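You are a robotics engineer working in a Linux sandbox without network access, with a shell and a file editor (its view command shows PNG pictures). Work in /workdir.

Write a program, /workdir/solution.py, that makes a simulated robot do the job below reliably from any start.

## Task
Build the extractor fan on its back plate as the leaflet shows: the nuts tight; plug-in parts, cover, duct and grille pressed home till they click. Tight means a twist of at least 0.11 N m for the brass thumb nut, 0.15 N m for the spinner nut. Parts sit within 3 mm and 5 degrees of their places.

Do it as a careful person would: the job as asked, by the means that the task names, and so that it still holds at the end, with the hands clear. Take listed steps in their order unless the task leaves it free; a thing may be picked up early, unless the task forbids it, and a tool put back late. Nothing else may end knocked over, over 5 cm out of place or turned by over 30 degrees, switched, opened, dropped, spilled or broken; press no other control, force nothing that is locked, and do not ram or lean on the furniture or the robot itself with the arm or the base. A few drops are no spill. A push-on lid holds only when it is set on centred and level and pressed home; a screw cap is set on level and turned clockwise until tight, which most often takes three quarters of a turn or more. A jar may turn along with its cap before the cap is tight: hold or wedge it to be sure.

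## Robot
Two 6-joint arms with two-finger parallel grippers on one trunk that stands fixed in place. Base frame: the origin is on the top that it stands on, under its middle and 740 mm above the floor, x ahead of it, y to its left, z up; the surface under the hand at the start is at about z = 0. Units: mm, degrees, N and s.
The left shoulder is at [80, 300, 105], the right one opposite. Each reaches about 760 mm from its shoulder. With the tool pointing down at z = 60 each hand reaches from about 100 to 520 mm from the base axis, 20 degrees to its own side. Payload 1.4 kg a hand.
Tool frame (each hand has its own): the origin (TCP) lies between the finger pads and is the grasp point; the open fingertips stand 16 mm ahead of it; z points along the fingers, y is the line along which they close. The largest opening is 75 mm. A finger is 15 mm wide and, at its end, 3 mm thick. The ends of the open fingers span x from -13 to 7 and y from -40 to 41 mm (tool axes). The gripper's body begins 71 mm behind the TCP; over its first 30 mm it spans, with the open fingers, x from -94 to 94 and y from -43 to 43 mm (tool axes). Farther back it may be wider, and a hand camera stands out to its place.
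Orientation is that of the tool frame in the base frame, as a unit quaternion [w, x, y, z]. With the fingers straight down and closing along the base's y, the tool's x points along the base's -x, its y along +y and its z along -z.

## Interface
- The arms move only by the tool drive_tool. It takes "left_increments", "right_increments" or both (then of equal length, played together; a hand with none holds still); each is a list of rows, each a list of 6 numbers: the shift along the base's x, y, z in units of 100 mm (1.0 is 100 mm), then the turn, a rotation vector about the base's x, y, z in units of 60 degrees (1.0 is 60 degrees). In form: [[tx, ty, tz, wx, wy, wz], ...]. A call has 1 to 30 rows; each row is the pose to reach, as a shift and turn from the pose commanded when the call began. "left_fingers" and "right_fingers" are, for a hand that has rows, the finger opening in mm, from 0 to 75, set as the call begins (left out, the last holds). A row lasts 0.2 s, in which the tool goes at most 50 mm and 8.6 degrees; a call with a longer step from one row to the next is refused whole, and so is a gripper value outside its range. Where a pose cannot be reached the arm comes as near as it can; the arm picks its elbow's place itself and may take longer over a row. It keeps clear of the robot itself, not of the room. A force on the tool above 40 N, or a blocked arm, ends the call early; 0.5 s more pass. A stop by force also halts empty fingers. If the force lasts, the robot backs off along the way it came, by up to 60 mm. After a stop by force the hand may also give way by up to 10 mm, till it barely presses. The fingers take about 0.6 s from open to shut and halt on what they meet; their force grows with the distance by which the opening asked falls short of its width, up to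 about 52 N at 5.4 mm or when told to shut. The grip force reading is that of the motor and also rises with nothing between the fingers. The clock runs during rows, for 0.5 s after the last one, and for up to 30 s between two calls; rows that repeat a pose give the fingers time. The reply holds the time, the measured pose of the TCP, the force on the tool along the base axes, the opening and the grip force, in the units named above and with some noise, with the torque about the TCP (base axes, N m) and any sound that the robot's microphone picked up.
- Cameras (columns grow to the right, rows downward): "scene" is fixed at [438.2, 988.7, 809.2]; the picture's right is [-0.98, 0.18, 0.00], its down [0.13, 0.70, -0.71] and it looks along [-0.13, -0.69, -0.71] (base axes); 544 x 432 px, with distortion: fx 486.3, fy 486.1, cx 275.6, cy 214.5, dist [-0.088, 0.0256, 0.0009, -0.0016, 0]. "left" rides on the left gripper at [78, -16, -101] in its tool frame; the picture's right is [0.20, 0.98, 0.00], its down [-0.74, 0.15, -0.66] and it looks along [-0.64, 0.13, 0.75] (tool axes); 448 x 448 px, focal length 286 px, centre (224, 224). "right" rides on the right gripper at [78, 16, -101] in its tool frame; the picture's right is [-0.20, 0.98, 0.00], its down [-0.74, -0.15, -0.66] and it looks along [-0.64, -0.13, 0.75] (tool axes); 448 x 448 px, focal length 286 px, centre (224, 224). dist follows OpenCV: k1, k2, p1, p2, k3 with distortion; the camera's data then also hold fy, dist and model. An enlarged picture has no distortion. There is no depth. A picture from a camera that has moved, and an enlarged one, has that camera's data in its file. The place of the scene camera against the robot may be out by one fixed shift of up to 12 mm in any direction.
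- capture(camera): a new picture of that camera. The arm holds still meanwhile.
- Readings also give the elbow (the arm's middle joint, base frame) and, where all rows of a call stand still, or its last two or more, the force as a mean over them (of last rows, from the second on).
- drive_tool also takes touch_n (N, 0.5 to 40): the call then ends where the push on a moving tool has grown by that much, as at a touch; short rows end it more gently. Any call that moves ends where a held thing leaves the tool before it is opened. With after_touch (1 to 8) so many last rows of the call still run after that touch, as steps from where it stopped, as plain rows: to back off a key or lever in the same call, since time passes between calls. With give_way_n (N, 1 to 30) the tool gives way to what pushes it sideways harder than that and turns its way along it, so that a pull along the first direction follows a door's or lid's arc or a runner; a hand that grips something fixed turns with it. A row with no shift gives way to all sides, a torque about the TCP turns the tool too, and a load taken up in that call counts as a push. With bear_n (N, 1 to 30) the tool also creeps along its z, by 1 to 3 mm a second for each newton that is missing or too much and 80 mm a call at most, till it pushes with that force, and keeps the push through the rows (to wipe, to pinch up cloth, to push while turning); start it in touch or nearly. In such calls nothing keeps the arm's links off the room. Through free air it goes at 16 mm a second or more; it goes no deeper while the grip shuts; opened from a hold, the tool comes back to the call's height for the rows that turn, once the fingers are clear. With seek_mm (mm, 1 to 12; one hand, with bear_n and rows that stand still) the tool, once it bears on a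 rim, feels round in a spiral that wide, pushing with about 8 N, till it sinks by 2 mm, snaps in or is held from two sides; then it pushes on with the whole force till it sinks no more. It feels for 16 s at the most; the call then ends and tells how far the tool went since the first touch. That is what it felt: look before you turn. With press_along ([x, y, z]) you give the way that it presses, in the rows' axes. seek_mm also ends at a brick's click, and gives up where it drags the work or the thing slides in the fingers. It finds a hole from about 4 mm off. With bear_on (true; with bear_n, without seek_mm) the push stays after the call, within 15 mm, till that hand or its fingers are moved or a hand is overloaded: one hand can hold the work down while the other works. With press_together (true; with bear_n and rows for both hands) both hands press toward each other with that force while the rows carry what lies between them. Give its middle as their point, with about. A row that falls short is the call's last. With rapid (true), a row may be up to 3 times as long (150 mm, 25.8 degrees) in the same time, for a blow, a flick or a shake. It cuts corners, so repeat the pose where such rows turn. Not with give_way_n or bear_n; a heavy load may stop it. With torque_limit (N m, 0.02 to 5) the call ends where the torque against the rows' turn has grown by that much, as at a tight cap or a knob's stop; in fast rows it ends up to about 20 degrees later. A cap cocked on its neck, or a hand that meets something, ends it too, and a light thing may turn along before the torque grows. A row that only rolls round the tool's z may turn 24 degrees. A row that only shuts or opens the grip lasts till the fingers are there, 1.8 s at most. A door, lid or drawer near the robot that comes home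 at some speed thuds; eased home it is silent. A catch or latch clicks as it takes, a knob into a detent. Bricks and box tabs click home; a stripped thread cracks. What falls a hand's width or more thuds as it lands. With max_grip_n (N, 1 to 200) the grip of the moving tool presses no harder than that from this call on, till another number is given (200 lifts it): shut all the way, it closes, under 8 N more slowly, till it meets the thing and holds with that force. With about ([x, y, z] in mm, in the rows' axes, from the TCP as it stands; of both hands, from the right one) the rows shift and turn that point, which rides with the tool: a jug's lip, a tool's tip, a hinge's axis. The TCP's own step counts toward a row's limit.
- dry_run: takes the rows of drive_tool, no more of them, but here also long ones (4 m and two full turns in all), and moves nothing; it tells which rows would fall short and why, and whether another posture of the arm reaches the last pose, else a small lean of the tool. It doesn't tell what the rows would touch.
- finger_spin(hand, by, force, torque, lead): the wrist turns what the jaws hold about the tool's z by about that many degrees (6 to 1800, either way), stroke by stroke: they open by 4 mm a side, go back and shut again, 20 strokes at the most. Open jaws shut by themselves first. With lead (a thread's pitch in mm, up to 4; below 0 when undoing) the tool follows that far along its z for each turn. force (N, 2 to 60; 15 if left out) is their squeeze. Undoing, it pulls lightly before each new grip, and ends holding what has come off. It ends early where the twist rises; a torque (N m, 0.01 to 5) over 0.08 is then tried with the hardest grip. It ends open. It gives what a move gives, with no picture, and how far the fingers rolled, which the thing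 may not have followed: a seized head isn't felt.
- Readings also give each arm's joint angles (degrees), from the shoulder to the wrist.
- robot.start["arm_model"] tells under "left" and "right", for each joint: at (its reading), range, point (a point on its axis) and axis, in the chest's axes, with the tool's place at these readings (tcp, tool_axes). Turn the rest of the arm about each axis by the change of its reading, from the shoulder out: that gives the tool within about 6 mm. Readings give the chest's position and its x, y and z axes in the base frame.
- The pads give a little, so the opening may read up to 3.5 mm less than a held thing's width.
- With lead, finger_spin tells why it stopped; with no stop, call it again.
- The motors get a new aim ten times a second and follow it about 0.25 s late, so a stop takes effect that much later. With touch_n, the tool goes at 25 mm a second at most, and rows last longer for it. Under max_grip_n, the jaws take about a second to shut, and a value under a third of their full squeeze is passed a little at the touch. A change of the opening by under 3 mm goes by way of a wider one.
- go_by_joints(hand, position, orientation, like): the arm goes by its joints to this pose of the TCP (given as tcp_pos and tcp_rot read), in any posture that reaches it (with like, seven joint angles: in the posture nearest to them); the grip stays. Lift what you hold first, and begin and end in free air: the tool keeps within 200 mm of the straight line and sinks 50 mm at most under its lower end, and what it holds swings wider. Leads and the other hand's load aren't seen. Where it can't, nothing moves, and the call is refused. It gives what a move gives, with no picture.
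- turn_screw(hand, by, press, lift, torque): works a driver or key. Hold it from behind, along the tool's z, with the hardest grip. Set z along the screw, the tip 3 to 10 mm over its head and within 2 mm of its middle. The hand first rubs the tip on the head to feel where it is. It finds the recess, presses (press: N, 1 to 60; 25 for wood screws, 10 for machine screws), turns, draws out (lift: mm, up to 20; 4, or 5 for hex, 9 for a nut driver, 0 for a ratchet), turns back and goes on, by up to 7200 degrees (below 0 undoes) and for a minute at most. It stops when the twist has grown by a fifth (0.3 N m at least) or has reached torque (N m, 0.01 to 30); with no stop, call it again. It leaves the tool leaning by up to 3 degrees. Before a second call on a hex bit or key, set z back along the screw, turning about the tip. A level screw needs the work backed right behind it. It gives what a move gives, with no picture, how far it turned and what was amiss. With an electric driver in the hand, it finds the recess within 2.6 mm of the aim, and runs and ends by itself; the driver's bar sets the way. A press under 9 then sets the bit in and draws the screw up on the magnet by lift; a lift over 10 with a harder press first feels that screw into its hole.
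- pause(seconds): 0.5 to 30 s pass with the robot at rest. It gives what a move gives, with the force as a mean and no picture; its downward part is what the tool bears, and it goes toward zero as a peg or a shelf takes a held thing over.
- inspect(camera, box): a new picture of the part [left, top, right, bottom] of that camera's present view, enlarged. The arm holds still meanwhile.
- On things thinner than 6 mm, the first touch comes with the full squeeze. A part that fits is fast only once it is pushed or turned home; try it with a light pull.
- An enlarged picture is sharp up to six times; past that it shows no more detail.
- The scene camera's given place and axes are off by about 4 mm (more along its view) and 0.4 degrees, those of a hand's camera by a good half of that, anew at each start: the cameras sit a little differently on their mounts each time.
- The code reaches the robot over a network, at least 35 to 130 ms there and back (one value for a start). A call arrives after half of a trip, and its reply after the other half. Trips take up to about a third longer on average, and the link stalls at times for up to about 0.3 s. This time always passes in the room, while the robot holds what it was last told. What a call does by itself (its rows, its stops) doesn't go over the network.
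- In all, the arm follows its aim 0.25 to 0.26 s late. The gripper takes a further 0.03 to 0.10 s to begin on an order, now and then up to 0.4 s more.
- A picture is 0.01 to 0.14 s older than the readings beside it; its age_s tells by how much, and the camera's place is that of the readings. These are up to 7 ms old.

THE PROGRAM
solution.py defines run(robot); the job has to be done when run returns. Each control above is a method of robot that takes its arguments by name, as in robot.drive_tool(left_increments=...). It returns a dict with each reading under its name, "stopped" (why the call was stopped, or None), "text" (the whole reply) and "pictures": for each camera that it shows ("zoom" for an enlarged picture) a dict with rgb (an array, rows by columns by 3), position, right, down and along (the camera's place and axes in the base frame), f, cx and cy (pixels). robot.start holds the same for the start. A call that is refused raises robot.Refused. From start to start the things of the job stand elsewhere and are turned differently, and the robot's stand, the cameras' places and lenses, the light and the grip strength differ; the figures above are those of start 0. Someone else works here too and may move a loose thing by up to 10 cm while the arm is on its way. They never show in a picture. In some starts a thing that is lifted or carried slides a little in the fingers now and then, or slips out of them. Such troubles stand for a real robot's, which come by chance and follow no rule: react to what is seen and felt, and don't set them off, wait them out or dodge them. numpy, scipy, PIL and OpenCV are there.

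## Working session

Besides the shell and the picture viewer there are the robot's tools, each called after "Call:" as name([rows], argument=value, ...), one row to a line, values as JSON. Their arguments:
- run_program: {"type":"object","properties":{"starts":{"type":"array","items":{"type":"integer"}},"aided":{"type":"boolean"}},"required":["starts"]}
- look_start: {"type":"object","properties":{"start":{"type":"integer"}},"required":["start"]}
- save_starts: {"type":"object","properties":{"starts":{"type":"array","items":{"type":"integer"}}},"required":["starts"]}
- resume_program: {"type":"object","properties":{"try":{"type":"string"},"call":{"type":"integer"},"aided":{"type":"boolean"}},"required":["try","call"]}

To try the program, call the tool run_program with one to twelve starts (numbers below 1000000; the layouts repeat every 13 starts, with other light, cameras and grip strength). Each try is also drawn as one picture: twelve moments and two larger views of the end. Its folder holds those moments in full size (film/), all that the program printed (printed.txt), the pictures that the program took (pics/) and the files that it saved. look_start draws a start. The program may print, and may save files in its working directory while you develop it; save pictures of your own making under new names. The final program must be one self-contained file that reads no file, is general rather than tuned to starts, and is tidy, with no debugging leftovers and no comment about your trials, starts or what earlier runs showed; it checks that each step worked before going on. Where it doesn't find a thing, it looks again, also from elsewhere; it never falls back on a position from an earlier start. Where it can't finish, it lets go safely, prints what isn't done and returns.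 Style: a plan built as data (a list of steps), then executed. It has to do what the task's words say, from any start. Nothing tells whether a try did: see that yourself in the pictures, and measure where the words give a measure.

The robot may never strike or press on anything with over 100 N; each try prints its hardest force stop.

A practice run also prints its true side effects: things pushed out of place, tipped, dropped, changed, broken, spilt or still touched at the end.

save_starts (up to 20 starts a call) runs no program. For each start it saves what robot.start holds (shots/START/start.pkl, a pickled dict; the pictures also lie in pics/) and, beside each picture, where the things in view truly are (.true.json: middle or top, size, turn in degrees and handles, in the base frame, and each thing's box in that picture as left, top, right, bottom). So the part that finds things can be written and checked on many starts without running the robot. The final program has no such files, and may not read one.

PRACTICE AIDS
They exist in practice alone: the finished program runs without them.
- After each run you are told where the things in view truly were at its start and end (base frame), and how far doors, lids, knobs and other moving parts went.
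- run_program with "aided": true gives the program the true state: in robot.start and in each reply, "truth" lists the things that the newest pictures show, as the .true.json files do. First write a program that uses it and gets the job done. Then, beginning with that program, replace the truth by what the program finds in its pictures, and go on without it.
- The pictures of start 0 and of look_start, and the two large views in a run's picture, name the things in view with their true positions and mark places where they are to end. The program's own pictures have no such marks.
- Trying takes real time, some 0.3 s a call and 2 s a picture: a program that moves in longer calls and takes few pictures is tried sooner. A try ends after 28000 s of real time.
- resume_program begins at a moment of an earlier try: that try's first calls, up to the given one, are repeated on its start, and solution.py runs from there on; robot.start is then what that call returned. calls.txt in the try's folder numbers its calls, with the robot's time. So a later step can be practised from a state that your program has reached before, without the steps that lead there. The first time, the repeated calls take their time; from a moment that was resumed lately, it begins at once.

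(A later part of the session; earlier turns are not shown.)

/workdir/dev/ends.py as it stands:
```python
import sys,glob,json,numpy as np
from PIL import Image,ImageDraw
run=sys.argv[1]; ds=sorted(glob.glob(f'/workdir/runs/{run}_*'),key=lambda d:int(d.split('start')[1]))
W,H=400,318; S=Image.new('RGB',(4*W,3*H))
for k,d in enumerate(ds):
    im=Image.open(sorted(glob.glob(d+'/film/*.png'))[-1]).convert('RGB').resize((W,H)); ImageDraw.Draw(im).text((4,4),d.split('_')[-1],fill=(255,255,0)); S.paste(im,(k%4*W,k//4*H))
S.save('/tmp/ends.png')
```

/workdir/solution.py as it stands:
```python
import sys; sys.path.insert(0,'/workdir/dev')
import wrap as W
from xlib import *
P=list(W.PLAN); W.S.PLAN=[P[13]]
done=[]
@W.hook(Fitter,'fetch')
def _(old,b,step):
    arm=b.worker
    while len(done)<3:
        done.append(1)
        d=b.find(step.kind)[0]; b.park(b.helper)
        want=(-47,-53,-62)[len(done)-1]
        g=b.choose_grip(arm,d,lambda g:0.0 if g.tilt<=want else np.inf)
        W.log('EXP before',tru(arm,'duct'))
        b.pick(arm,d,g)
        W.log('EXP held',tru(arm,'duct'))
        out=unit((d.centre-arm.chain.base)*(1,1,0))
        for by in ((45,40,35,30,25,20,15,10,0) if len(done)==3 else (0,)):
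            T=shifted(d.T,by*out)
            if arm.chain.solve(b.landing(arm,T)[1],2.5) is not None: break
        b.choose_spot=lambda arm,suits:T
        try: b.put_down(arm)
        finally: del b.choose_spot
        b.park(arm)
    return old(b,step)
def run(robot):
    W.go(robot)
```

```bash
cd /workdir && cp backup/solution_060cand.py solution.py; for s in 9 12 10 7; do echo == $s; grep -i -E "EXP|held|pick|Trying|trouble|put_down" runs/059_start$s/log.txt | cut -c1-220; done
```

```text
== 9
  133 EXP before [([712.0, 193.0, 46.0], -47.0, 0)]
  133   pick left duct [714. 194.] tilt -50 skew 0
  164    held w 4.9 m 0.92 off [-9.3 -0.6 -3.8  0.8 -1.1 -2.1] d002
  164 EXP held [([653.0, 187.0, 67.0], -64.0, 2)]
  164   put_down left duct
  166 TROUBLE Trouble('the spot for the duct will not do') ['install', 'put_down']
  166 PRINT Trying again: the spot for the duct will not do.
  166   put_down left duct
  184 EXP before [([595.0, 275.0, 46.0], -65.0, 0)]
  184   pick left duct [602. 279.] tilt -53 skew 0
  202    held w 3.6 m 0.83 off [ 1.2  0.7 -0.4  0.5 -0.1  0. ] d004
  202 EXP held [([539.0, 268.0, 85.0], -74.0, 0)]
  202   put_down left duct
  220 EXP before [([596.0, 276.0, 46.0], -74.0, 0)]
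  220   pick left duct [596. 277.] tilt -62 skew 0
  242    held w 4.6 m 0.59 off [-1.1 -0.3 -3.4  1.3  0.1 -0.8] d006
  242 EXP held [([519.0, 263.0, 87.0], -106.0, 1)]
  242   put_down left duct
  264   pick left duct [642. 275.] tilt -31 skew 0
  288    held w 3.6 m 0.85 off [-0.8 -0.2 -0.1  1.1 -0.6  0.6] d008
  292    sight m 1.00 18 jump [0.  0.1 0.3] held 0.72 rel [-0.4  1.3 94.2] lean [0.3 0.2] yaw 0.5 d009
  295    sight m 1.00 60 jump [-0.8 -0.7  0.2] held 0.66 rel [-0.3  1.3 18.6] lean [0.4 0.3] yaw 0.7 d010
  298    sight m 1.00 70 jump [ 0.2 -0.2  0.3] held 0.65 rel [ 0.4  1.  10.3] lean [0.2 0.2] yaw 0.9 d011
  304    sight m 1.00 72 jump [-0.3  0.2 -0.1] held 0.65 rel [1.1 0.3 9.8] lean [-0.4  0.3] yaw 0.8 d012
== 12
  208 EXP before [([718.0, 274.0, 46.0], -150.0, 0)]
  208   pick left duct [718. 275.] tilt -47 skew 0
  226    held w 3.5 m 0.72 off [-1.  -0.8  0.9  0.2 -0.4 -1.8] d002
  226 EXP held [([666.0, 263.0, 74.0], -162.0, 2)]
  226   put_down left duct
  245 EXP before [([715.0, 271.0, 46.0], -163.0, 0)]
  245   pick left duct [716. 273.] tilt -53 skew 0
  265    held w 3.6 m 0.91 off [ 4.9  0.9 -0.2 -0.2  0.9 -0.2] d004
  265 EXP held [([655.0, 259.0, 77.0], -174.0, 1)]
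  265   put_down left duct
  284 EXP before [([717.0, 271.0, 46.0], -173.0, 0)]
  284   pick left duct [713. 273.] tilt -62 skew 0
  304    held w 4.1 m 0.79 off [ 1.   1.6 -0.8 -0.1  0.4 -0.2] d006
  304 EXP held [([632.0, 270.0, 77.0], 173.0, 1)]
  304   put_down left duct
  326   pick left duct [761. 268.] tilt -53 skew 0
  347    held w 4.5 m 0.94 off [  3.3   0.9 -11.1   0.5   1.6   0.2] d008
  352   put_down left duct
  381   pick left duct [260. 341.] tilt -15 skew 0
  415    held w 3.0 m 0.87 off [-0.1  1.8 -3.6 -1.7  0.4  0.9] d010
  420    sight m 0.92 997 jump [ 0.5 -0.5  0.1] held 0.86 rel [ -0.8  -1.3 100.6] lean [ 0.2 -0.6] yaw 0.8 d011
  424    sight m 0.94 843 jump [-0.2  1.4 -0.1] held 0.67 rel [ 1.1 -1.2 18.4] lean [0.2 0.4] yaw 0.7 d012
  426    sight m 0.93 868 jump [0.  0.6 0. ] held 0.55 rel [-0.8  0.7 11.8] lean [0.2 0.1] yaw 0.7 d014
  439    sight m 0.94 856 jump [-0.3 -0.4  0. ] held 0.49 rel [0.  0.8 9.6] lean [ 0.  -0.2] yaw 0.7 d016
== 10
  145 EXP before [([684.0, 253.0, 46.0], 136.0, 0)]
  145   pick left duct [683. 251.] tilt -47 skew 0
  171    held w 3.5 m 0.84 off [-1.1 -2.6 -0.1  1.  -0.3 -1.8] d002
  171 EXP held [([643.0, 236.0, 82.0], 130.0, 2)]
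  171   put_down left duct
  191 EXP before [([687.0, 252.0, 46.0], 129.0, 0)]
  191   pick left duct [688. 254.] tilt -53 skew 0
  210    held w 3.8 m 0.83 off [ 2.1  0.5 -0.1  0.1  0.3  0.1] d004
  210 EXP held [([632.0, 245.0, 80.0], 120.0, 0)]
  210   put_down left duct
  227 EXP before [([688.0, 250.0, 46.0], 121.0, 0)]
  227   pick left duct [688. 251.] tilt -62 skew 0
  248    held w 3.9 m 0.56 off [ 2.7  0.  -0.6  0.4  0.4 -0.2] d006
  248 EXP held [([610.0, 239.0, 83.0], 110.0, 0)]
  248   put_down left duct
  268   pick left duct [734. 245.] tilt -53 skew 0
  288    held w 4.0 m 0.87 off [ 0.  -1.  -0.1  0.6  0.4 -0.8] d008
  293   put_down left duct
  320   pick left duct [241. 301.] tilt -24 skew 0
  356    held w 3.5 m 0.98 off [-2.4  1.  -2.  -1.2 -0.6  1.7] d010
  360    sight m 0.92 502 jump [-0.1 -0.1  0. ] held 0.90 rel [-1.1  0.8 94.8] lean [ 0.1 -0.1] yaw 0.6 d011
  364    sight m 0.92 721 jump [ 0.7 -0.2 -0.3] held 0.70 rel [-1.6 -0.5 16.6] lean [0.4 0.4] yaw 0.6 d012
  366    sight m 0.92 729 jump [0.2 0.2 0. ] held 0.70 rel [-0.2  0.8  8.8] lean [0.2 0.2] yaw 0.6 d013
  370    sight m 0.93 725 jump [ 0.1 -0.1  0.2] held 0.65 rel [0.2 0.2 8.6] lean [-0.1 -0.3] yaw 0.5 d015
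== 7
  163 EXP before [([665.0, 217.0, 46.0], 163.0, 0)]
  163   pick left duct [666. 217.] tilt -47 skew 0
  183    held w 3.7 m 0.72 off [ 1.2  0.9  1.9 -0.2 -0.2  0. ] d002
  183 EXP held [([620.0, 212.0, 84.0], 154.0, 1)]
  183   put_down left duct
  202 EXP before [([664.0, 216.0, 46.0], 154.0, 0)]
  202   pick left duct [666. 216.] tilt -53 skew 0
  223    held w 3.7 m 0.78 off [-0.1 -2.2 -0.3  0.2  0.6 -2.4] d004
  223 EXP held [([608.0, 208.0, 86.0], 145.0, 3)]
  223   put_down left duct
  242 EXP before [([664.0, 216.0, 46.0], 144.0, 0)]
  242   pick left duct [667. 217.] tilt -62 skew 0
  264    held w 4.8 m 0.50 off [-3.2 -1.2 -1.  -0.3 -0.3 -2.1] d007
  264 EXP held [([585.0, 224.0, 87.0], 130.0, 3)]
  264   put_down left duct
  285   pick left duct [711. 211.] tilt -50 skew 0
  310    held w 3.9 m 0.96 off [ 1.3 -1.7  0.3  0.1  0.  -0.4] d009
  315   put_down left duct
  332   pick left duct [365. 361.] tilt -24 skew 0
  350    held w 3.3 m 0.98 off [-5.1 -2.2 -5.9  1.5 -1.5 -1.9] d011
  354    sight m 1.00 94 jump [0.  0.8 0.4] held 0.70 rel [-2.  -1.7 98.4] lean [0.3 0.5] yaw -0.9 d012
  358    sight m 0.85 138 jump [ 0.4 -1.1 -0.8] held 0.73 rel [-1.1  0.1 19.3] lean [ 0.4 -0.1] yaw -0.9 d013
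  360    sight m 0.87 134 jump [0.1 0.4 0.2] held 0.73 rel [-0.3 -0.3 10.4] lean [0.2 0. ] yaw -0.8 d014
  364    sight m 0.87 140 jump [-0.1  0.1 -0.3] held 0.74 rel [-0.4 -0.1  4.5] lean [ 0.5 -0.1] yaw -0.9 d015
```

Call:
run_program(starts=[126,127,128,129,130,131,132,133,134,135,136,137])

```text
start 126: the program ran to its end; ended at 1616 s after 891 calls; force stops 0; side effects: none; picture: runs/060_start126/film.png
truly, at the start (base frame, mm): motor grommet middle [422.0, 301.0, 5.0], turned 180.0 degrees; motor grommet middle [533.0, 183.0, 5.0], turned 163.0 degrees; motor grommet middle [173.0, -4.0, 5.0], turned -51.0 degrees; fan motor middle [347.0, 349.0, 39.0], turned 109.0 degrees; impeller middle [363.0, -139.0, 15.0], turned 71.0 degrees; brass thumb nut middle [307.0, 178.0, 11.0], turned -27.0 degrees; brass thumb nut middle [397.0, 250.0, 11.0], turned 116.0 degrees; brass thumb nut middle [217.0, -10.0, 11.0], turned -74.0 degrees; spinner nut middle [292.0, 231.0, 10.0], turned 161.0 degrees; motor capacitor middle [110.0, 120.0, 16.0], turned 104.0 degrees; timer module middle [290.0, -18.0, 15.0], turned -90.0 degrees; damp sensor middle [220.0, 163.0, 13.0], turned 15.0 degrees; wiring cover middle [140.0, -120.0, 21.0], turned -67.0 degrees; fan duct middle [712.0, 193.0, 46.0], turned -47.0 degrees; fan grille middle [492.0, 429.0, 12.0], turned -28.0 degrees; fan leaflet middle [620.0, -186.0, 133.0], turned -137.0 degrees
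truly, at the end (base frame, mm): fan motor middle [428.0, 110.0, 59.0], turned -16.0 degrees; impeller middle [424.0, 99.0, 71.0], turned 109.0 degrees; brass thumb nut middle [436.0, 141.0, 42.0], turned -50.0 degrees; spinner nut middle [425.0, 99.0, 96.0], turned 124.0 degrees; wiring cover middle [356.0, 31.0, 39.0], turned -135.0 degrees; fan duct middle [424.0, 99.0, 64.0], turned -103.0 degrees; fan grille middle [424.0, 99.0, 116.0], turned -81.0 degrees; fan leaflet middle [620.0, -186.0, 133.0], turned -137.0 degrees
Fitted: grommet
Fitted: grommet
Fitted: grommet
Fitted: motor
Fitted: thumb nut
Fitted: thumb nut
Fitted: thumb nut
Trying again: the damp sensor needs another grip.
Fitted: damp sensor
Fitted: timer
Fitted: capacitor
Fitted: cover
Fitted: impeller
Fitted: spinner nut
Fitted: duct
Fitted: grille

start 127: the program ran to its end; ended at 1905 s after 1092 calls; force stops 0; side effects: none; picture: runs/060_start127/film.png
truly, at the start (base frame, mm): motor grommet middle [195.0, 209.0, 5.0], turned 104.0 degrees; motor grommet middle [644.0, 101.0, 5.0], turned 135.0 degrees; motor grommet middle [389.0, 253.0, 5.0], turned 117.0 degrees; fan motor middle [197.0, 17.0, 39.0], turned 14.0 degrees; impeller middle [462.0, -73.0, 15.0], turned -52.0 degrees; brass thumb nut middle [616.0, 53.0, 11.0], turned 9.0 degrees; brass thumb nut middle [512.0, 4.0, 11.0], turned -32.0 degrees; brass thumb nut middle [344.0, 275.0, 11.0], turned 140.0 degrees; spinner nut middle [327.0, 0.0, 10.0], turned -94.0 degrees; motor capacitor middle [306.0, 150.0, 16.0], turned -42.0 degrees; timer module middle [371.0, -121.0, 15.0], turned -123.0 degrees; damp sensor middle [297.0, -114.0, 13.0], turned 77.0 degrees; wiring cover middle [238.0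, -232.0, 21.0], turned 73.0 degrees; fan duct middle [684.0, 253.0, 46.0], turned 136.0 degrees; fan grille middle [544.0, 370.0, 12.0], turned 108.0 degrees; fan leaflet middle [685.0, -112.0, 133.0], turned -138.0 degrees
truly, at the end (base frame, mm): fan motor middle [449.0, 132.0, 59.0], turned 105.0 degrees; impeller middle [460.0, 135.0, 71.0], turned -15.0 degrees; brass thumb nut middle [471.0, 177.0, 42.0], turned -43.0 degrees; spinner nut middle [460.0, 135.0, 96.0], turned -87.0 degrees; wiring cover middle [392.0, 66.0, 39.0], turned -135.0 degrees; fan duct middle [460.0, 134.0, 64.0], turned 107.0 degrees; fan grille middle [460.0, 134.0, 116.0], turned 81.0 degrees
Fitted: grommet
Fitted: grommet
Fitted: grommet
Fitted: motor
Fitted: thumb nut
Fitted: thumb nut
Fitted: thumb nut
Fitted: damp sensor
Fitted: timer
Fitted: capacitor
Fitted: cover
Fitted: impeller
Fitted: spinner nut
Fitted: duct
Fitted: grille

start 128: the program ran to its end; ended at 1606 s after 876 calls; force stops 0; side effects: none; picture: runs/060_start128/film.png
truly, at the start (base frame, mm): motor grommet middle [137.0, 248.0, 5.0], turned -113.0 degrees; motor grommet middle [266.0, 40.0, 5.0], turned 42.0 degrees; motor grommet middle [260.0, 199.0, 5.0], turned -137.0 degrees; fan motor middle [542.0, 137.0, 39.0], turned 3.0 degrees; impeller middle [368.0, -105.0, 15.0], turned -117.0 degrees; brass thumb nut middle [206.0, 66.0, 11.0], turned 152.0 degrees; brass thumb nut middle [149.0, 211.0, 11.0], turned 172.0 degrees; brass thumb nut middle [206.0, 209.0, 11.0], turned -104.0 degrees; spinner nut middle [308.0, -288.0, 10.0], turned -77.0 degrees; motor capacitor middle [246.0, -92.0, 16.0], turned -148.0 degrees; timer module middle [199.0, -46.0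, 15.0], turned 30.0 degrees; damp sensor middle [120.0, 9.0, 13.0], turned -72.0 degrees; wiring cover middle [521.0, -200.0, 21.0], turned -64.0 degrees; fan duct middle [430.0, 442.0, 46.0], turned 101.0 degrees; fan grille middle [189.0, 542.0, 12.0], turned 53.0 degrees; fan leaflet middle [716.0, 203.0, 133.0], turned -90.0 degrees
truly, at the end (base frame, mm): fan motor middle [374.0, 230.0, 59.0], turned 30.0 degrees; impeller middle [379.0, 221.0, 71.0], turned -92.0 degrees; brass thumb nut middle [358.0, 182.0, 42.0], turned 161.0 degrees; brass thumb nut middle [358.0, 258.0, 42.0], turned 43.0 degrees; spinner nut middle [380.0, 220.0, 96.0], turned 16.0 degrees; wiring cover middle [380.0, 124.0, 39.0], turned 90.0 degrees; fan duct middle [380.0, 220.0, 64.0], turned 71.0 degrees; fan grille middle [380.0, 220.0, 116.0], turned -11.0 degrees
Fitted: grommet
Fitted: grommet
Fitted: grommet
Fitted: motor
Fitted: thumb nut
Fitted: thumb nut
Fitted: thumb nut
Trying again: the damp sensor needs another grip.
Fitted: damp sensor
Fitted: timer
Fitted: capacitor
Fitted: cover
Fitted: impeller
Fitted: spinner nut
Fitted: duct
Fitted: grille

start 129: the program ran to its end; ended at 1773 s after 1000 calls; force stops 0; side effects: none; picture: runs/060_start129/film.png
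truly, at the start (base frame, mm): motor grommet middle [386.0, 330.0, 5.0], turned -52.0 degrees; motor grommet middle [230.0, 200.0, 5.0], turned 165.0 degrees; fan motor middle [230.0, 85.0, 39.0], turned -128.0 degrees; impeller middle [313.0, -66.0, 15.0], turned 36.0 degrees; brass thumb nut middle [175.0, 140.0, 11.0], turned 78.0 degrees; brass thumb nut middle [533.0, 99.0, 11.0], turned -141.0 degrees; brass thumb nut middle [510.0, 278.0, 11.0], turned 36.0 degrees; spinner nut middle [376.0, 432.0, 10.0], turned -110.0 degrees; motor capacitor middle [468.0, -7.0, 16.0], turned 174.0 degrees; timer module middle [97.0, -113.0, 15.0], turned -46.0 degrees; damp sensor middle [98.0, 27.0, 13.0], turned -119.0 degrees; wiring cover middle [173.0, -185.0, 21.0], turned -54.0 degrees; fan duct middle [718.0, 274.0, 46.0], turned -150.0 degrees; fan grille middle [606.0, 440.0, 12.0], turned -18.0 degrees; fan leaflet middle [600.0, -76.0, 133.0], turned -134.0 degrees
truly, at the end (base frame, mm): fan motor middle [432.0, 161.0, 59.0], turned -135.0 degrees; impeller middle [424.0, 170.0, 71.0], turned -76.0 degrees; brass thumb nut middle [436.0, 212.0, 42.0], turned -168.0 degrees; spinner nut middle [424.0, 169.0, 96.0], turned -169.0 degrees; wiring cover middle [356.0, 102.0, 39.0], turned 45.0 degrees; fan duct middle [424.0, 170.0, 64.0], turned -139.0 degrees; fan grille middle [424.0, 170.0, 116.0], turned -57.0 degrees; fan leaflet middle [600.0, -76.0, 133.0], turned -134.0 degrees
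Fitted: grommet
Fitted: grommet
Fitted: grommet
Fitted: motor
Fitted: thumb nut
Fitted: thumb nut
Fitted: thumb nut
Trying again: the damp sensor is not where it was.
Fitted: damp sensor
Fitted: timer
Fitted: capacitor
Fitted: cover
Fitted: impeller
Fitted: spinner nut
Trying again: the fingers do not get to the duct.
Fitted: duct
Fitted: grille

start 130: the program ran to its end; ended at 1619 s after 906 calls; force stops 0; side effects: none; picture: runs/060_start130/film.png
truly, at the start (base frame, mm): motor grommet middle [252.0, 352.0, 5.0], turned 73.0 degrees; motor grommet middle [400.0, 339.0, 5.0], turned 39.0 degrees; motor grommet middle [610.0, 436.0, 5.0], turned 153.0 degrees; fan motor middle [245.0, 52.0, 39.0], turned 40.0 degrees; impeller middle [316.0, -96.0, 15.0], turned -38.0 degrees; brass thumb nut middle [526.0, 67.0, 11.0], turned 112.0 degrees; brass thumb nut middle [150.0, 112.0, 11.0], turned 102.0 degrees; brass thumb nut middle [346.0, 296.0, 11.0], turned 115.0 degrees; spinner nut middle [192.0, -131.0, 10.0], turned 129.0 degrees; motor capacitor middle [82.0, 89.0, 16.0], turned 66.0 degrees; timer module middle [209.0, 194.0, 15.0], turned -62.0 degrees; damp sensor middle [187.0, -57.0, 13.0], turned 21.0 degrees; wiring cover middle [306.0, -297.0, 21.0], turned -86.0 degrees; fan duct middle [641.0, 231.0, 46.0], turned -76.0 degrees; fan grille middle [456.0, 463.0, 12.0], turned -57.0 degrees; fan leaflet middle [657.0, -66.0, 133.0], turned -135.0 degrees
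truly, at the end (base frame, mm): fan motor middle [414.0, 167.0, 59.0], turned 104.0 degrees; impeller middle [424.0, 170.0, 71.0], turned -11.0 degrees; brass thumb nut middle [382.0, 158.0, 42.0], turned -124.0 degrees; brass thumb nut middle [436.0, 212.0, 42.0], turned 117.0 degrees; spinner nut middle [425.0, 170.0, 96.0], turned 168.0 degrees; wiring cover middle [356.0, 102.0, 39.0], turned 45.0 degrees; fan duct middle [424.0, 170.0, 64.0], turned -100.0 degrees; fan grille middle [424.0, 170.0, 116.0], turned -105.0 degrees
Fitted: grommet
Fitted: grommet
Fitted: grommet
Fitted: motor
Fitted: thumb nut
Fitted: thumb nut
Fitted: thumb nut
Trying again: the damp sensor needs another grip.
Fitted: damp sensor
Fitted: timer
Fitted: capacitor
Fitted: cover
Fitted: impeller
Fitted: spinner nut
Fitted: duct
Fitted: grille

start 131: the program ran to its end; ended at 1848 s after 1024 calls; force stops 0; side effects: none; picture: runs/060_start131/film.png
truly, at the start (base frame, mm): motor grommet middle [504.0, 351.0, 5.0], turned -62.0 degrees; motor grommet middle [194.0, 237.0, 5.0], turned -144.0 degrees; fan motor middle [295.0, 32.0, 39.0], turned 56.0 degrees; impeller middle [449.0, 61.0, 15.0], turned -153.0 degrees; brass thumb nut middle [140.0, 279.0, 11.0], turned 92.0 degrees; brass thumb nut middle [373.0, 493.0, 11.0], turned 84.0 degrees; brass thumb nut middle [388.0, 434.0, 11.0], turned -151.0 degrees; spinner nut middle [160.0, 39.0, 10.0], turned -143.0 degrees; motor capacitor middle [485.0, -124.0, 16.0], turned 84.0 degrees; timer module middle [346.0, 135.0, 15.0], turned -75.0 degrees; damp sensor middle [158.0, -53.0, 13.0], turned 153.0 degrees; wiring cover middle [651.0, -29.0, 21.0], turned 16.0 degrees; fan duct middle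 [460.0, 530.0, 46.0], turned -90.0 degrees; fan grille middle [178.0, 555.0, 12.0], turned 131.0 degrees; fan leaflet middle [718.0, 271.0, 133.0], turned -92.0 degrees
truly, at the end (base frame, mm): fan motor middle [375.0, 330.0, 59.0], turned 30.0 degrees; impeller middle [380.0, 320.0, 71.0], turned 148.0 degrees; brass thumb nut middle [358.0, 282.0, 42.0], turned 88.0 degrees; brass thumb nut middle [358.0, 358.0, 42.0], turned 111.0 degrees; spinner nut middle [380.0, 320.0, 96.0], turned -91.0 degrees; wiring cover middle [380.0, 224.0, 39.0], turned 90.0 degrees; fan duct middle [380.0, 320.0, 64.0], turned -96.0 degrees; fan grille middle [380.0, 320.0, 116.0], turned 65.0 degrees
Fitted: grommet
Fitted: grommet
Trying again: the grommet is not where it was.
Fitted: grommet
Fitted: motor
Fitted: thumb nut
Fitted: thumb nut
Fitted: thumb nut
Fitted: damp sensor
Fitted: timer
Fitted: capacitor
Fitted: cover
Fitted: impeller
Fitted: spinner nut
Fitted: duct
Fitted: grille

start 132: the program ran to its end; ended at 1752 s after 955 calls; force stops 0; side effects: none; picture: runs/060_start132/film.png
truly, at the start (base frame, mm): motor grommet middle [535.0, 90.0, 5.0], turned 42.0 degrees; motor grommet middle [684.0, 339.0, 5.0], turned -63.0 degrees; motor grommet middle [256.0, 236.0, 5.0], turned 84.0 degrees; fan motor middle [132.0, 204.0, 39.0], turned -45.0 degrees; impeller middle [301.0, -105.0, 15.0], turned -54.0 degrees; brass thumb nut middle [268.0, 6.0, 11.0], turned 104.0 degrees; brass thumb nut middle [462.0, 256.0, 11.0], turned -103.0 degrees; spinner nut middle [252.0, 176.0, 10.0], turned 94.0 degrees; motor capacitor middle [76.0, 16.0, 16.0], turned -148.0 degrees; timer module middle [131.0, -64.0, 15.0], turned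 -139.0 degrees; damp sensor middle [159.0, -118.0, 13.0], turned -116.0 degrees; wiring cover middle [273.0, -254.0, 21.0], turned 24.0 degrees; fan duct middle [602.0, 219.0, 46.0], turned -132.0 degrees; fan grille middle [327.0, 446.0, 12.0], turned -84.0 degrees; fan leaflet middle [597.0, -116.0, 133.0], turned -131.0 degrees
truly, at the end (base frame, mm): fan motor middle [392.0, 145.0, 59.0], turned -16.0 degrees; impeller middle [389.0, 135.0, 71.0], turned -17.0 degrees; brass thumb nut middle [346.0, 123.0, 42.0], turned -124.0 degrees; brass thumb nut middle [400.0, 177.0, 42.0], turned 113.0 degrees; spinner nut middle [389.0, 134.0, 96.0], turned 84.0 degrees; wiring cover middle [321.0, 66.0, 39.0], turned -135.0 degrees; fan duct middle [389.0, 134.0, 64.0], turned -162.0 degrees; fan grille middle [389.0, 134.0, 116.0], turned -139.0 degrees; fan leaflet middle [597.0, -116.0, 133.0], turned -131.0 degrees
Fitted: grommet
Fitted: grommet
Fitted: grommet
Trying again: the left arm has no clear way.
Trying again: the left arm cannot reach.
Fitted: motor
Fitted: thumb nut
Fitted: thumb nut
Fitted: thumb nut
Trying again: the damp sensor needs another grip.
Fitted: damp sensor
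Fitted: timer
Fitted: capacitor
Fitted: cover
Fitted: impeller
Fitted: spinner nut
Fitted: duct
Fitted: grille

start 133: the program ran to its end; ended at 1728 s after 975 calls; force stops 0; side effects: none; picture: runs/060_start133/film.png
truly, at the start (base frame, mm): motor grommet middle [234.0, 251.0, 5.0], turned 10.0 degrees; motor grommet middle [102.0, 124.0, 5.0], turned -98.0 degrees; motor grommet middle [332.0, 276.0, 5.0], turned 122.0 degrees; fan motor middle [206.0, 86.0, 39.0], turned -119.0 degrees; impeller middle [204.0, -340.0, 15.0], turned 154.0 degrees; brass thumb nut middle [314.0, 237.0, 11.0], turned -44.0 degrees; brass thumb nut middle [487.0, 191.0, 11.0], turned 138.0 degrees; brass thumb nut middle [590.0, -5.0, 11.0], turned 2.0 degrees; spinner nut middle [499.0, -54.0, 10.0], turned -75.0 degrees; motor capacitor middle [13.0, -109.0, 16.0], turned 167.0 degrees; timer module middle [103.0, -10.0, 15.0], turned 12.0 degrees; damp sensor middle [123.0, -81.0, 13.0], turned 7.0 degrees; wiring cover middle [312.0, -72.0, 21.0], turned 69.0 degrees; fan duct middle [639.0, 209.0, 46.0], turned -50.0 degrees; fan grille middle [510.0, 377.0, 12.0], turned 91.0 degrees; fan leaflet middle [587.0, -204.0, 133.0], turned -131.0 degrees
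truly, at the end (base frame, mm): fan motor middle [427.0, 110.0, 59.0], turned -15.0 degrees; impeller middle [424.0, 100.0, 71.0], turned -76.0 degrees; brass thumb nut middle [436.0, 141.0, 42.0], turned 64.0 degrees; spinner nut middle [424.0, 100.0, 96.0], turned -13.0 degrees; wiring cover middle [356.0, 31.0, 39.0], turned 45.0 degrees; fan duct middle [424.0, 99.0, 64.0], turned -76.0 degrees; fan grille middle [424.0, 99.0, 116.0], turned 43.0 degrees; fan leaflet middle [587.0, -204.0, 133.0], turned -131.0 degrees
Fitted: grommet
Fitted: grommet
Fitted: grommet
Fitted: motor
Fitted: thumb nut
Fitted: thumb nut
Fitted: thumb nut
Fitted: damp sensor
Fitted: timer
Fitted: capacitor
Trying again: the cover is not where it was.
Fitted: cover
Fitted: impeller
Fitted: spinner nut
Fitted: duct
Fitted: grille

start 134: the program ran to its end; ended at 1766 s after 969 calls; force stops 0; side effects: none; picture: runs/060_start134/film.png
truly, at the start (base frame, mm): motor grommet middle [271.0, 340.0, 5.0], turned 106.0 degrees; motor grommet middle [439.0, 341.0, 5.0], turned 10.0 degrees; motor grommet middle [379.0, 416.0, 5.0], turned 18.0 degrees; fan motor middle [120.0, -8.0, 39.0], turned 154.0 degrees; impeller middle [459.0, -1.0, 15.0], turned 180.0 degrees; brass thumb nut middle [278.0, -38.0, 11.0], turned 77.0 degrees; brass thumb nut middle [280.0, -176.0, 11.0], turned 101.0 degrees; brass thumb nut middle [101.0, 134.0, 11.0], turned -10.0 degrees; spinner nut middle [345.0, -160.0, 10.0], turned 105.0 degrees; motor capacitor middle [280.0, 68.0, 16.0], turned 81.0 degrees; timer module middle [517.0, 86.0, 15.0], turned -21.0 degrees; damp sensor middle [633.0, -142.0, 13.0], turned -95.0 degrees; wiring cover middle [452.0,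 -134.0, 21.0], turned -93.0 degrees; fan duct middle [488.0, 490.0, 46.0], turned -9.0 degrees; fan grille middle [219.0, 571.0, 12.0], turned 62.0 degrees; fan leaflet middle [711.0, 186.0, 133.0], turned -89.0 degrees
truly, at the end (base frame, mm): fan motor middle [392.0, 220.0, 59.0], turned -90.0 degrees; impeller middle [380.0, 221.0, 71.0], turned -151.0 degrees; brass thumb nut middle [358.0, 182.0, 42.0], turned 156.0 degrees; brass thumb nut middle [358.0, 258.0, 42.0], turned -33.0 degrees; spinner nut middle [380.0, 220.0, 96.0], turned -179.0 degrees; wiring cover middle [380.0, 124.0, 39.0], turned 90.0 degrees; fan duct middle [380.0, 220.0, 64.0], turned -21.0 degrees; fan grille middle [380.0, 220.0, 116.0], turned -14.0 degrees
Fitted: grommet
Fitted: grommet
Fitted: grommet
Fitted: motor
Fitted: thumb nut
Fitted: thumb nut
Fitted: thumb nut
Trying again: the damp sensor needs another grip.
Fitted: damp sensor
Fitted: timer
Fitted: capacitor
Fitted: cover
Fitted: impeller
Fitted: spinner nut
Fitted: duct
Fitted: grille

start 135: the program ran to its end; ended at 1731 s after 962 calls; force stops 0; side effects: none; picture: runs/060_start135/film.png
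truly, at the start (base frame, mm): motor grommet middle [189.0, 42.0, 5.0], turned 41.0 degrees; motor grommet middle [207.0, 285.0, 5.0], turned 48.0 degrees; motor grommet middle [240.0, 136.0, 5.0], turned -29.0 degrees; impeller middle [468.0, -141.0, 15.0], turned -76.0 degrees; brass thumb nut middle [122.0, -52.0, 11.0], turned 3.0 degrees; brass thumb nut middle [536.0, 159.0, 11.0], turned -56.0 degrees; brass thumb nut middle [177.0, -49.0, 11.0], turned -22.0 degrees; spinner nut middle [104.0, 73.0, 10.0], turned 154.0 degrees; timer module middle [253.0, -6.0, 15.0], turned 46.0 degrees; damp sensor middle [479.0, -294.0, 13.0], turned -10.0 degrees; wiring cover middle [653.0, -79.0, 21.0], turned 99.0 degrees; fan duct middle [467.0, 339.0, 46.0], turned 44.0 degrees; fan grille middle [258.0, 439.0, 12.0], turned 7.0 degrees; fan leaflet middle [714.0, 187.0, 133.0], turned -88.0 degrees
truly, at the end (base frame, mm): fan motor middle [375.0, 130.0, 59.0], turned 30.0 degrees; impeller middle [380.0, 121.0, 71.0], turned -92.0 degrees; brass thumb nut middle [358.0, 158.0, 42.0], turned -106.0 degrees; brass thumb nut middle [358.0, 82.0, 42.0], turned 6.0 degrees; spinner nut middle [380.0, 121.0, 96.0], turned -175.0 degrees; wiring cover middle [380.0, 24.0, 39.0], turned -90.0 degrees; fan duct middle [380.0, 120.0, 64.0], turned 11.0 degrees; fan grille middle [380.0, 120.0, 116.0], turned -55.0 degrees
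Fitted: grommet
Trying again: the grommet is not where it was.
Fitted: grommet
Fitted: grommet
Fitted: motor
Fitted: thumb nut
Fitted: thumb nut
Fitted: thumb nut
Trying again: the damp sensor needs another grip.
Fitted: damp sensor
Fitted: timer
Fitted: capacitor
Fitted: cover
Fitted: impeller
Fitted: spinner nut
Fitted: duct
Fitted: grille

start 136: the program ran to its end; ended at 1780 s after 989 calls; force stops 0; side effects: none; picture: runs/060_start136/film.png
truly, at the start (base frame, mm): motor grommet middle [278.0, 73.0, 5.0], turned -43.0 degrees; motor grommet middle [458.0, 551.0, 5.0], turned 62.0 degrees; motor grommet middle [321.0, 37.0, 5.0], turned -57.0 degrees; fan motor middle [374.0, -87.0, 39.0], turned 68.0 degrees; brass thumb nut middle [244.0, 250.0, 11.0], turned 15.0 degrees; brass thumb nut middle [222.0, 107.0, 11.0], turned -133.0 degrees; brass thumb nut middle [540.0, 296.0, 11.0], turned 124.0 degrees; spinner nut middle [229.0, 188.0, 10.0], turned 5.0 degrees; timer module middle [504.0, 171.0, 15.0], turned -81.0 degrees; damp sensor middle [233.0, -16.0, 13.0], turned 116.0 degrees; wiring cover middle [534.0, -175.0, 21.0], turned 17.0 degrees; fan duct middle [501.0, 422.0, 46.0], turned -130.0 degrees; fan grille middle [303.0, 425.0, 12.0], turned 76.0 degrees
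truly, at the end (base frame, mm): fan motor middle [375.0, 230.0, 59.0], turned 30.0 degrees; impeller middle [380.0, 221.0, 71.0], turned 28.0 degrees; brass thumb nut middle [358.0, 258.0, 42.0], turned -145.0 degrees; brass thumb nut middle [358.0, 182.0, 42.0], turned 63.0 degrees; spinner nut middle [380.0, 221.0, 96.0], turned -16.0 degrees; wiring cover middle [380.0, 124.0, 39.0], turned 90.0 degrees; fan duct middle [380.0, 220.0, 64.0], turned -123.0 degrees; fan grille middle [380.0, 220.0, 116.0], turned 35.0 degrees
Fitted: grommet
Fitted: grommet
Fitted: grommet
Fitted: motor
Fitted: thumb nut
Fitted: thumb nut
Fitted: thumb nut
Fitted: damp sensor
Fitted: timer
Trying again: the capacitor is not where it was.
Fitted: capacitor
Fitted: cover
Fitted: impeller
Fitted: spinner nut
Fitted: duct
Fitted: grille

start 137: the program ran to its end; ended at 1958 s after 1030 calls; force stops 0; side effects: none; picture: runs/060_start137/film.png
truly, at the start (base frame, mm): motor grommet middle [391.0, 259.0, 5.0], turned 9.0 degrees; motor grommet middle [259.0, 128.0, 5.0], turned 92.0 degrees; motor grommet middle [251.0, 230.0, 5.0], turned -171.0 degrees; fan motor middle [499.0, -43.0, 39.0], turned 46.0 degrees; impeller middle [346.0, -138.0, 15.0], turned 52.0 degrees; brass thumb nut middle [111.0, -29.0, 11.0], turned -100.0 degrees; brass thumb nut middle [305.0, 258.0, 11.0], turned 157.0 degrees; brass thumb nut middle [189.0, 132.0, 11.0], turned 165.0 degrees; spinner nut middle [217.0, 2.0, 10.0], turned 110.0 degrees; motor capacitor middle [149.0, -117.0, 16.0], turned -101.0 degrees; timer module middle [16.0, -136.0, 15.0], turned 108.0 degrees; damp sensor middle [312.0, -309.0, 13.0], turned 175.0 degrees; wiring cover middle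 [240.0, -68.0, 21.0], turned 133.0 degrees; fan duct middle [665.0, 217.0, 46.0], turned 163.0 degrees; fan grille middle [545.0, 432.0, 12.0], turned 158.0 degrees; fan leaflet middle [628.0, -166.0, 133.0], turned -139.0 degrees
truly, at the end (base frame, mm): fan motor middle [414.0, 96.0, 59.0], turned 105.0 degrees; impeller middle [425.0, 99.0, 71.0], turned 103.0 degrees; brass thumb nut middle [436.0, 141.0, 42.0], turned 127.0 degrees; spinner nut middle [425.0, 99.0, 96.0], turned 133.0 degrees; wiring cover middle [356.0, 31.0, 39.0], turned -135.0 degrees; fan duct middle [424.0, 99.0, 64.0], turned 174.0 degrees; fan grille middle [424.0, 99.0, 116.0], turned 116.0 degrees; fan leaflet middle [628.0, -166.0, 133.0], turned -139.0 degrees
Fitted: grommet
Fitted: grommet
Fitted: grommet
Fitted: motor
Fitted: thumb nut
Fitted: thumb nut
Fitted: thumb nut
Fitted: damp sensor
Fitted: timer
Fitted: capacitor
Fitted: cover
Fitted: impeller
Fitted: spinner nut
Trying again: the fingers do not get to the duct.
Fitted: duct
Fitted: grille
```

```bash
cd /workdir && cmp solution.py backup/solution_060cand.py && mv backup/solution_060cand.py backup/solution_060.py && cp -r src backup/src_060 && python dev/ends.py 060; ls runs/060_start129 runs/060_start129/pics | tail -30; tail -120 runs/060_start129/calls.txt | cut -c1-200 | head -80
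```

```text
938_zoom.json
938_zoom.png
939_left.json
939_left.png
951_zoom.json
951_zoom.png
952_left.json
952_left.png
962_zoom.json
962_zoom.png
965_left.json
965_left.png
966_zoom.json
966_zoom.png
968_left.json
968_left.png
969_zoom.json
969_zoom.png
971_left.json
971_left.png
972_zoom.json
972_zoom.png
976_left.json
976_left.png
977_zoom.json
977_zoom.png
992_zoom.json
992_zoom.png
993_left.json
993_left.png
881 1636.9 s drive_tool
882 1638.6 s drive_tool
883 1640.0 s drive_tool
884 1641.2 s drive_tool
885 1642.5 s drive_tool
886 1645.1 s drive_tool
887 1645.6 s dry_run
888 1645.7 s dry_run
889 1648.8 s drive_tool
890 1648.9 s inspect
891 1649.0 s capture
892 1651.8 s drive_tool
893 1652.7 s drive_tool
894 1653.7 s drive_tool
895 1654.6 s drive_tool
896 1655.6 s drive_tool
897 1656.6 s drive_tool
898 1657.7 s drive_tool
899 1659.1 s drive_tool
900 1661.5 s drive_tool
901 1661.5 s inspect
902 1661.7 s dry_run
903 1666.6 s drive_tool
904 1666.7 s capture
905 1666.8 s inspect
906 1670.1 s drive_tool
907 1670.2 s capture
908 1670.2 s inspect
909 1672.4 s drive_tool
910 1672.4 s capture
911 1672.5 s inspect
912 1673.7 s drive_tool
913 1674.6 s drive_tool
914 1675.6 s drive_tool
915 1675.7 s capture
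916 1675.7 s inspect
917 1676.9 s drive_tool
918 1677.9 s drive_tool
919 1678.8 s drive_tool
920 1679.8 s drive_tool
921 1680.8 s drive_tool
922 1682.6 s drive_tool
923 1684.6 s drive_tool
924 1685.9 s drive_tool
925 1687.1 s drive_tool
926 1688.2 s drive_tool
927 1690.6 s drive_tool
928 1691.4 s dry_run
929 1691.5 s dry_run
930 1695.5 s drive_tool
931 1695.5 s inspect
932 1695.7 s capture
933 1698.1 s drive_tool
934 1699.1 s drive_tool
935 1700.1 s drive_tool
936 1701.0 s drive_tool
937 1702.0 s drive_tool
938 1703.0 s drive_tool
939 1703.9 s drive_tool
940 1704.9 s drive_tool
941 1705.9 s drive_tool
942 1706.8 s drive_tool
943 1707.8 s drive_tool
944 1708.8 s drive_tool
945 1709.7 s drive_tool
946 1711.3 s drive_tool
947 1713.5 s drive_tool
948 1713.5 s inspect
949 1713.8 s dry_run
950 1718.0 s drive_tool
951 1718.0 s capture
952 1718.1 s inspect
953 1720.5 s drive_tool
954 1720.6 s capture
955 1720.6 s inspect
956 1722.9 s drive_tool
957 1723.0 s capture
958 1723.0 s inspect
959 1724.3 s drive_tool
960 1725.3 s drive_tool
```

View /tmp/ends.png

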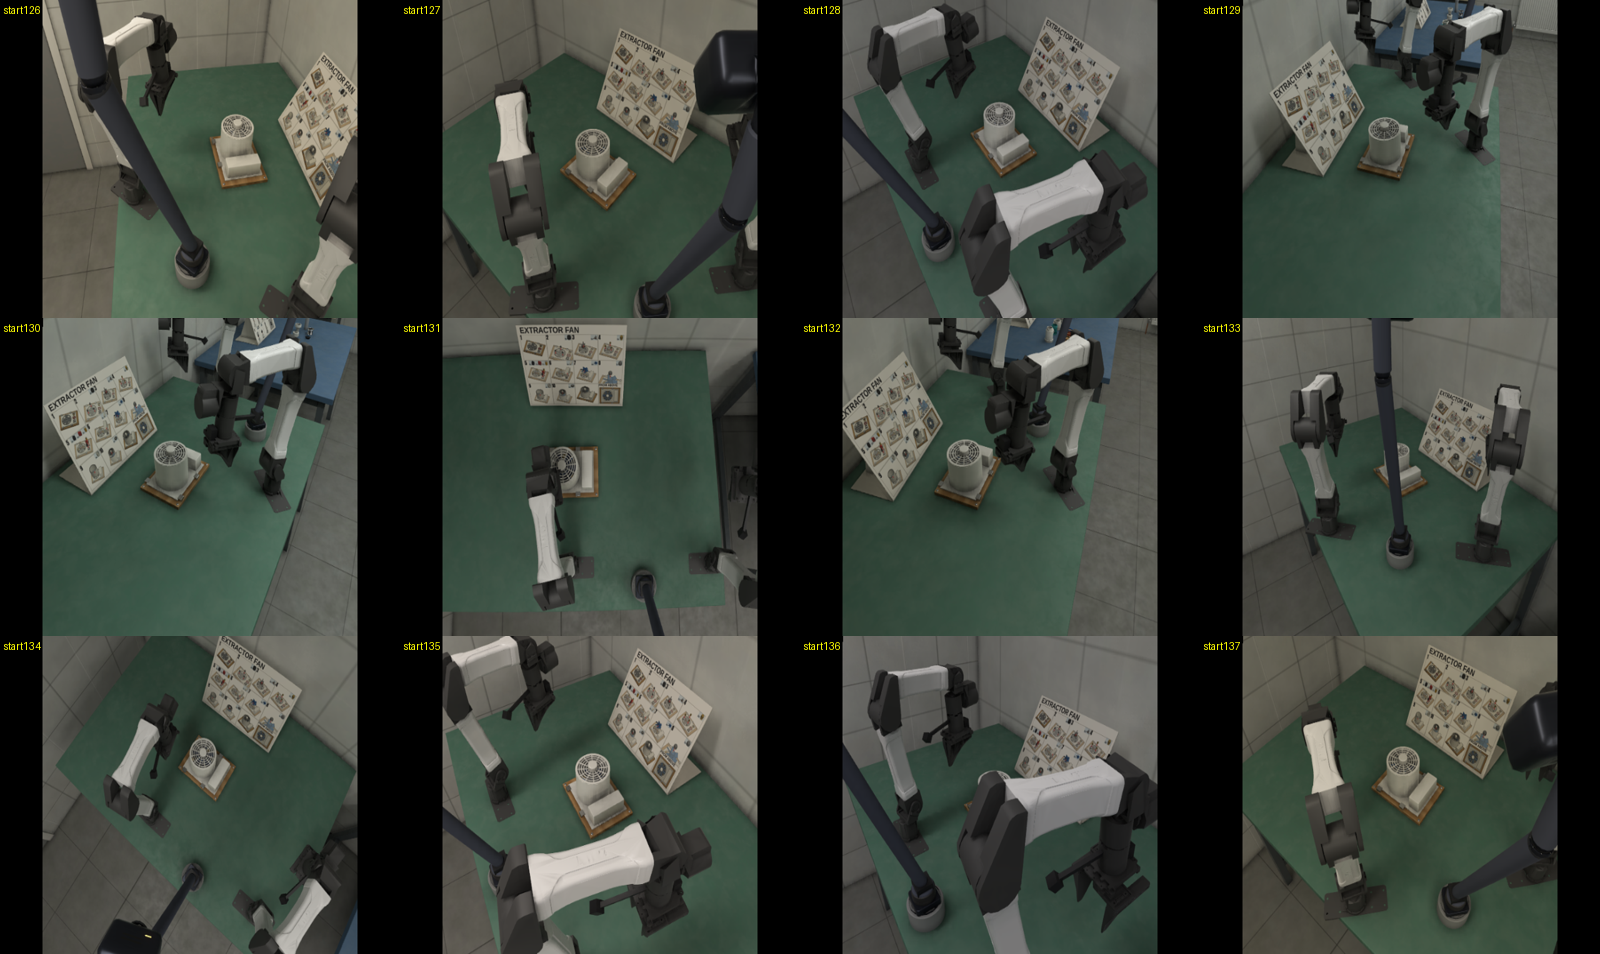

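```bash
cd /workdir && cat dev/pics.py; ls runs/060_start129/pics | grep png | sort -n | tail -42 | tr '\n' ' '; echo; ls runs/060_start137/pics | grep png | sort -n | tail -42 | tr '\n' ' '; sed -n 855,900p runs/060_start129/calls.txt | tr '\n' ';'
```

```text
import sys,glob,os
from PIL import Image,ImageDraw
d,t0,t1=glob.glob('/workdir/runs/'+sys.argv[1])[0],int(sys.argv[2]),int(sys.argv[3]); size=int(sys.argv[4]) if len(sys.argv)>4 else 260
fs=sorted((int(os.path.basename(f).split('_')[0]),f) for f in glob.glob(d+'/pics/*.png'))
fs=[(n,f) for n,f in fs if t0<=n<=t1]; c=1560//size; fs=fs[:c*5]; print(len(fs))
S=Image.new('RGB',(c*size,-(-len(fs)//c)*size))
for k,(n,f) in enumerate(fs):
    im=Image.open(f).convert('RGB').resize((size,size)); ImageDraw.Draw(im).text((3,3),os.path.basename(f)[:-4],fill=(255,255,0)); S.paste(im,(k%c*size,k//c*size))
S.save('/tmp/s.png')
811_left.png 812_zoom.png 816_zoom.png 817_left.png 824_zoom.png 827_left.png 828_zoom.png 830_left.png 831_zoom.png 836_left.png 837_zoom.png 883_left.png 884_zoom.png 890_zoom.png 891_left.png 910_zoom.png 911_left.png 931_zoom.png 938_zoom.png 939_left.png 951_zoom.png 952_left.png 962_zoom.png 965_left.png 966_zoom.png 968_left.png 969_zoom.png 971_left.png 972_zoom.png 976_left.png 977_zoom.png 992_zoom.png 993_left.png 1009_zoom.png 1012_left.png 1013_zoom.png 1015_left.png 1016_zoom.png 1019_left.png 1020_zoom.png 1032_left.png 1033_zoom.png 
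858_left.png 859_zoom.png 863_zoom.png 864_left.png 872_zoom.png 875_left.png 876_zoom.png 878_left.png 879_zoom.png 887_left.png 888_zoom.png 938_left.png 939_zoom.png 945_zoom.png 946_left.png 967_zoom.png 968_left.png 981_zoom.png 988_zoom.png 989_left.png 1000_zoom.png 1001_left.png 1008_zoom.png 1011_left.png 1012_zoom.png 1014_left.png 1015_zoom.png 1017_left.png 1018_zoom.png 1020_left.png 1021_zoom.png 1047_zoom.png 1048_left.png 1055_zoom.png 1058_left.png 1059_zoom.png 1061_left.png 1062_zoom.png 1064_left.png 1065_zoom.png 1075_left.png 1076_zoom.png 855 1603.2 s drive_tool;856 1604.1 s drive_tool;857 1605.1 s drive_tool;858 1606.0 s drive_tool;859 1607.0 s drive_tool;860 1608.0 s drive_tool;861 1608.9 s drive_tool;862 1609.9 s drive_tool;863 1610.9 s drive_tool;864 1611.8 s drive_tool;865 1612.8 s drive_tool;866 1613.8 s drive_tool;867 1614.8 s drive_tool;868 1615.8 s drive_tool;869 1617.3 s drive_tool;870 1619.9 s drive_tool;871 1620.0 s inspect;872 1620.1 s dry_run;873 1625.3 s drive_tool;874 1626.6 s dry_run;875 1626.7 s dry_run;876 1626.8 s dry_run;877 1633.0 s drive_tool;878 1633.1 s inspect;879 1633.2 s capture;880 1635.9 s drive_tool;881 1636.9 s drive_tool;882 1638.6 s drive_tool;883 1640.0 s drive_tool;884 1641.2 s drive_tool;885 1642.5 s drive_tool;886 1645.1 s drive_tool;887 1645.6 s dry_run;888 1645.7 s dry_run;889 1648.8 s drive_tool;890 1648.9 s inspect;891 1649.0 s capture;892 1651.8 s drive_tool;893 1652.7 s drive_tool;894 1653.7 s drive_tool;895 1654.6 s drive_tool;896 1655.6 s drive_tool;897 1656.6 s drive_tool;898 1657.7 s drive_tool;899 1659.1 s drive_tool;900 1661.5 s drive_tool;
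```

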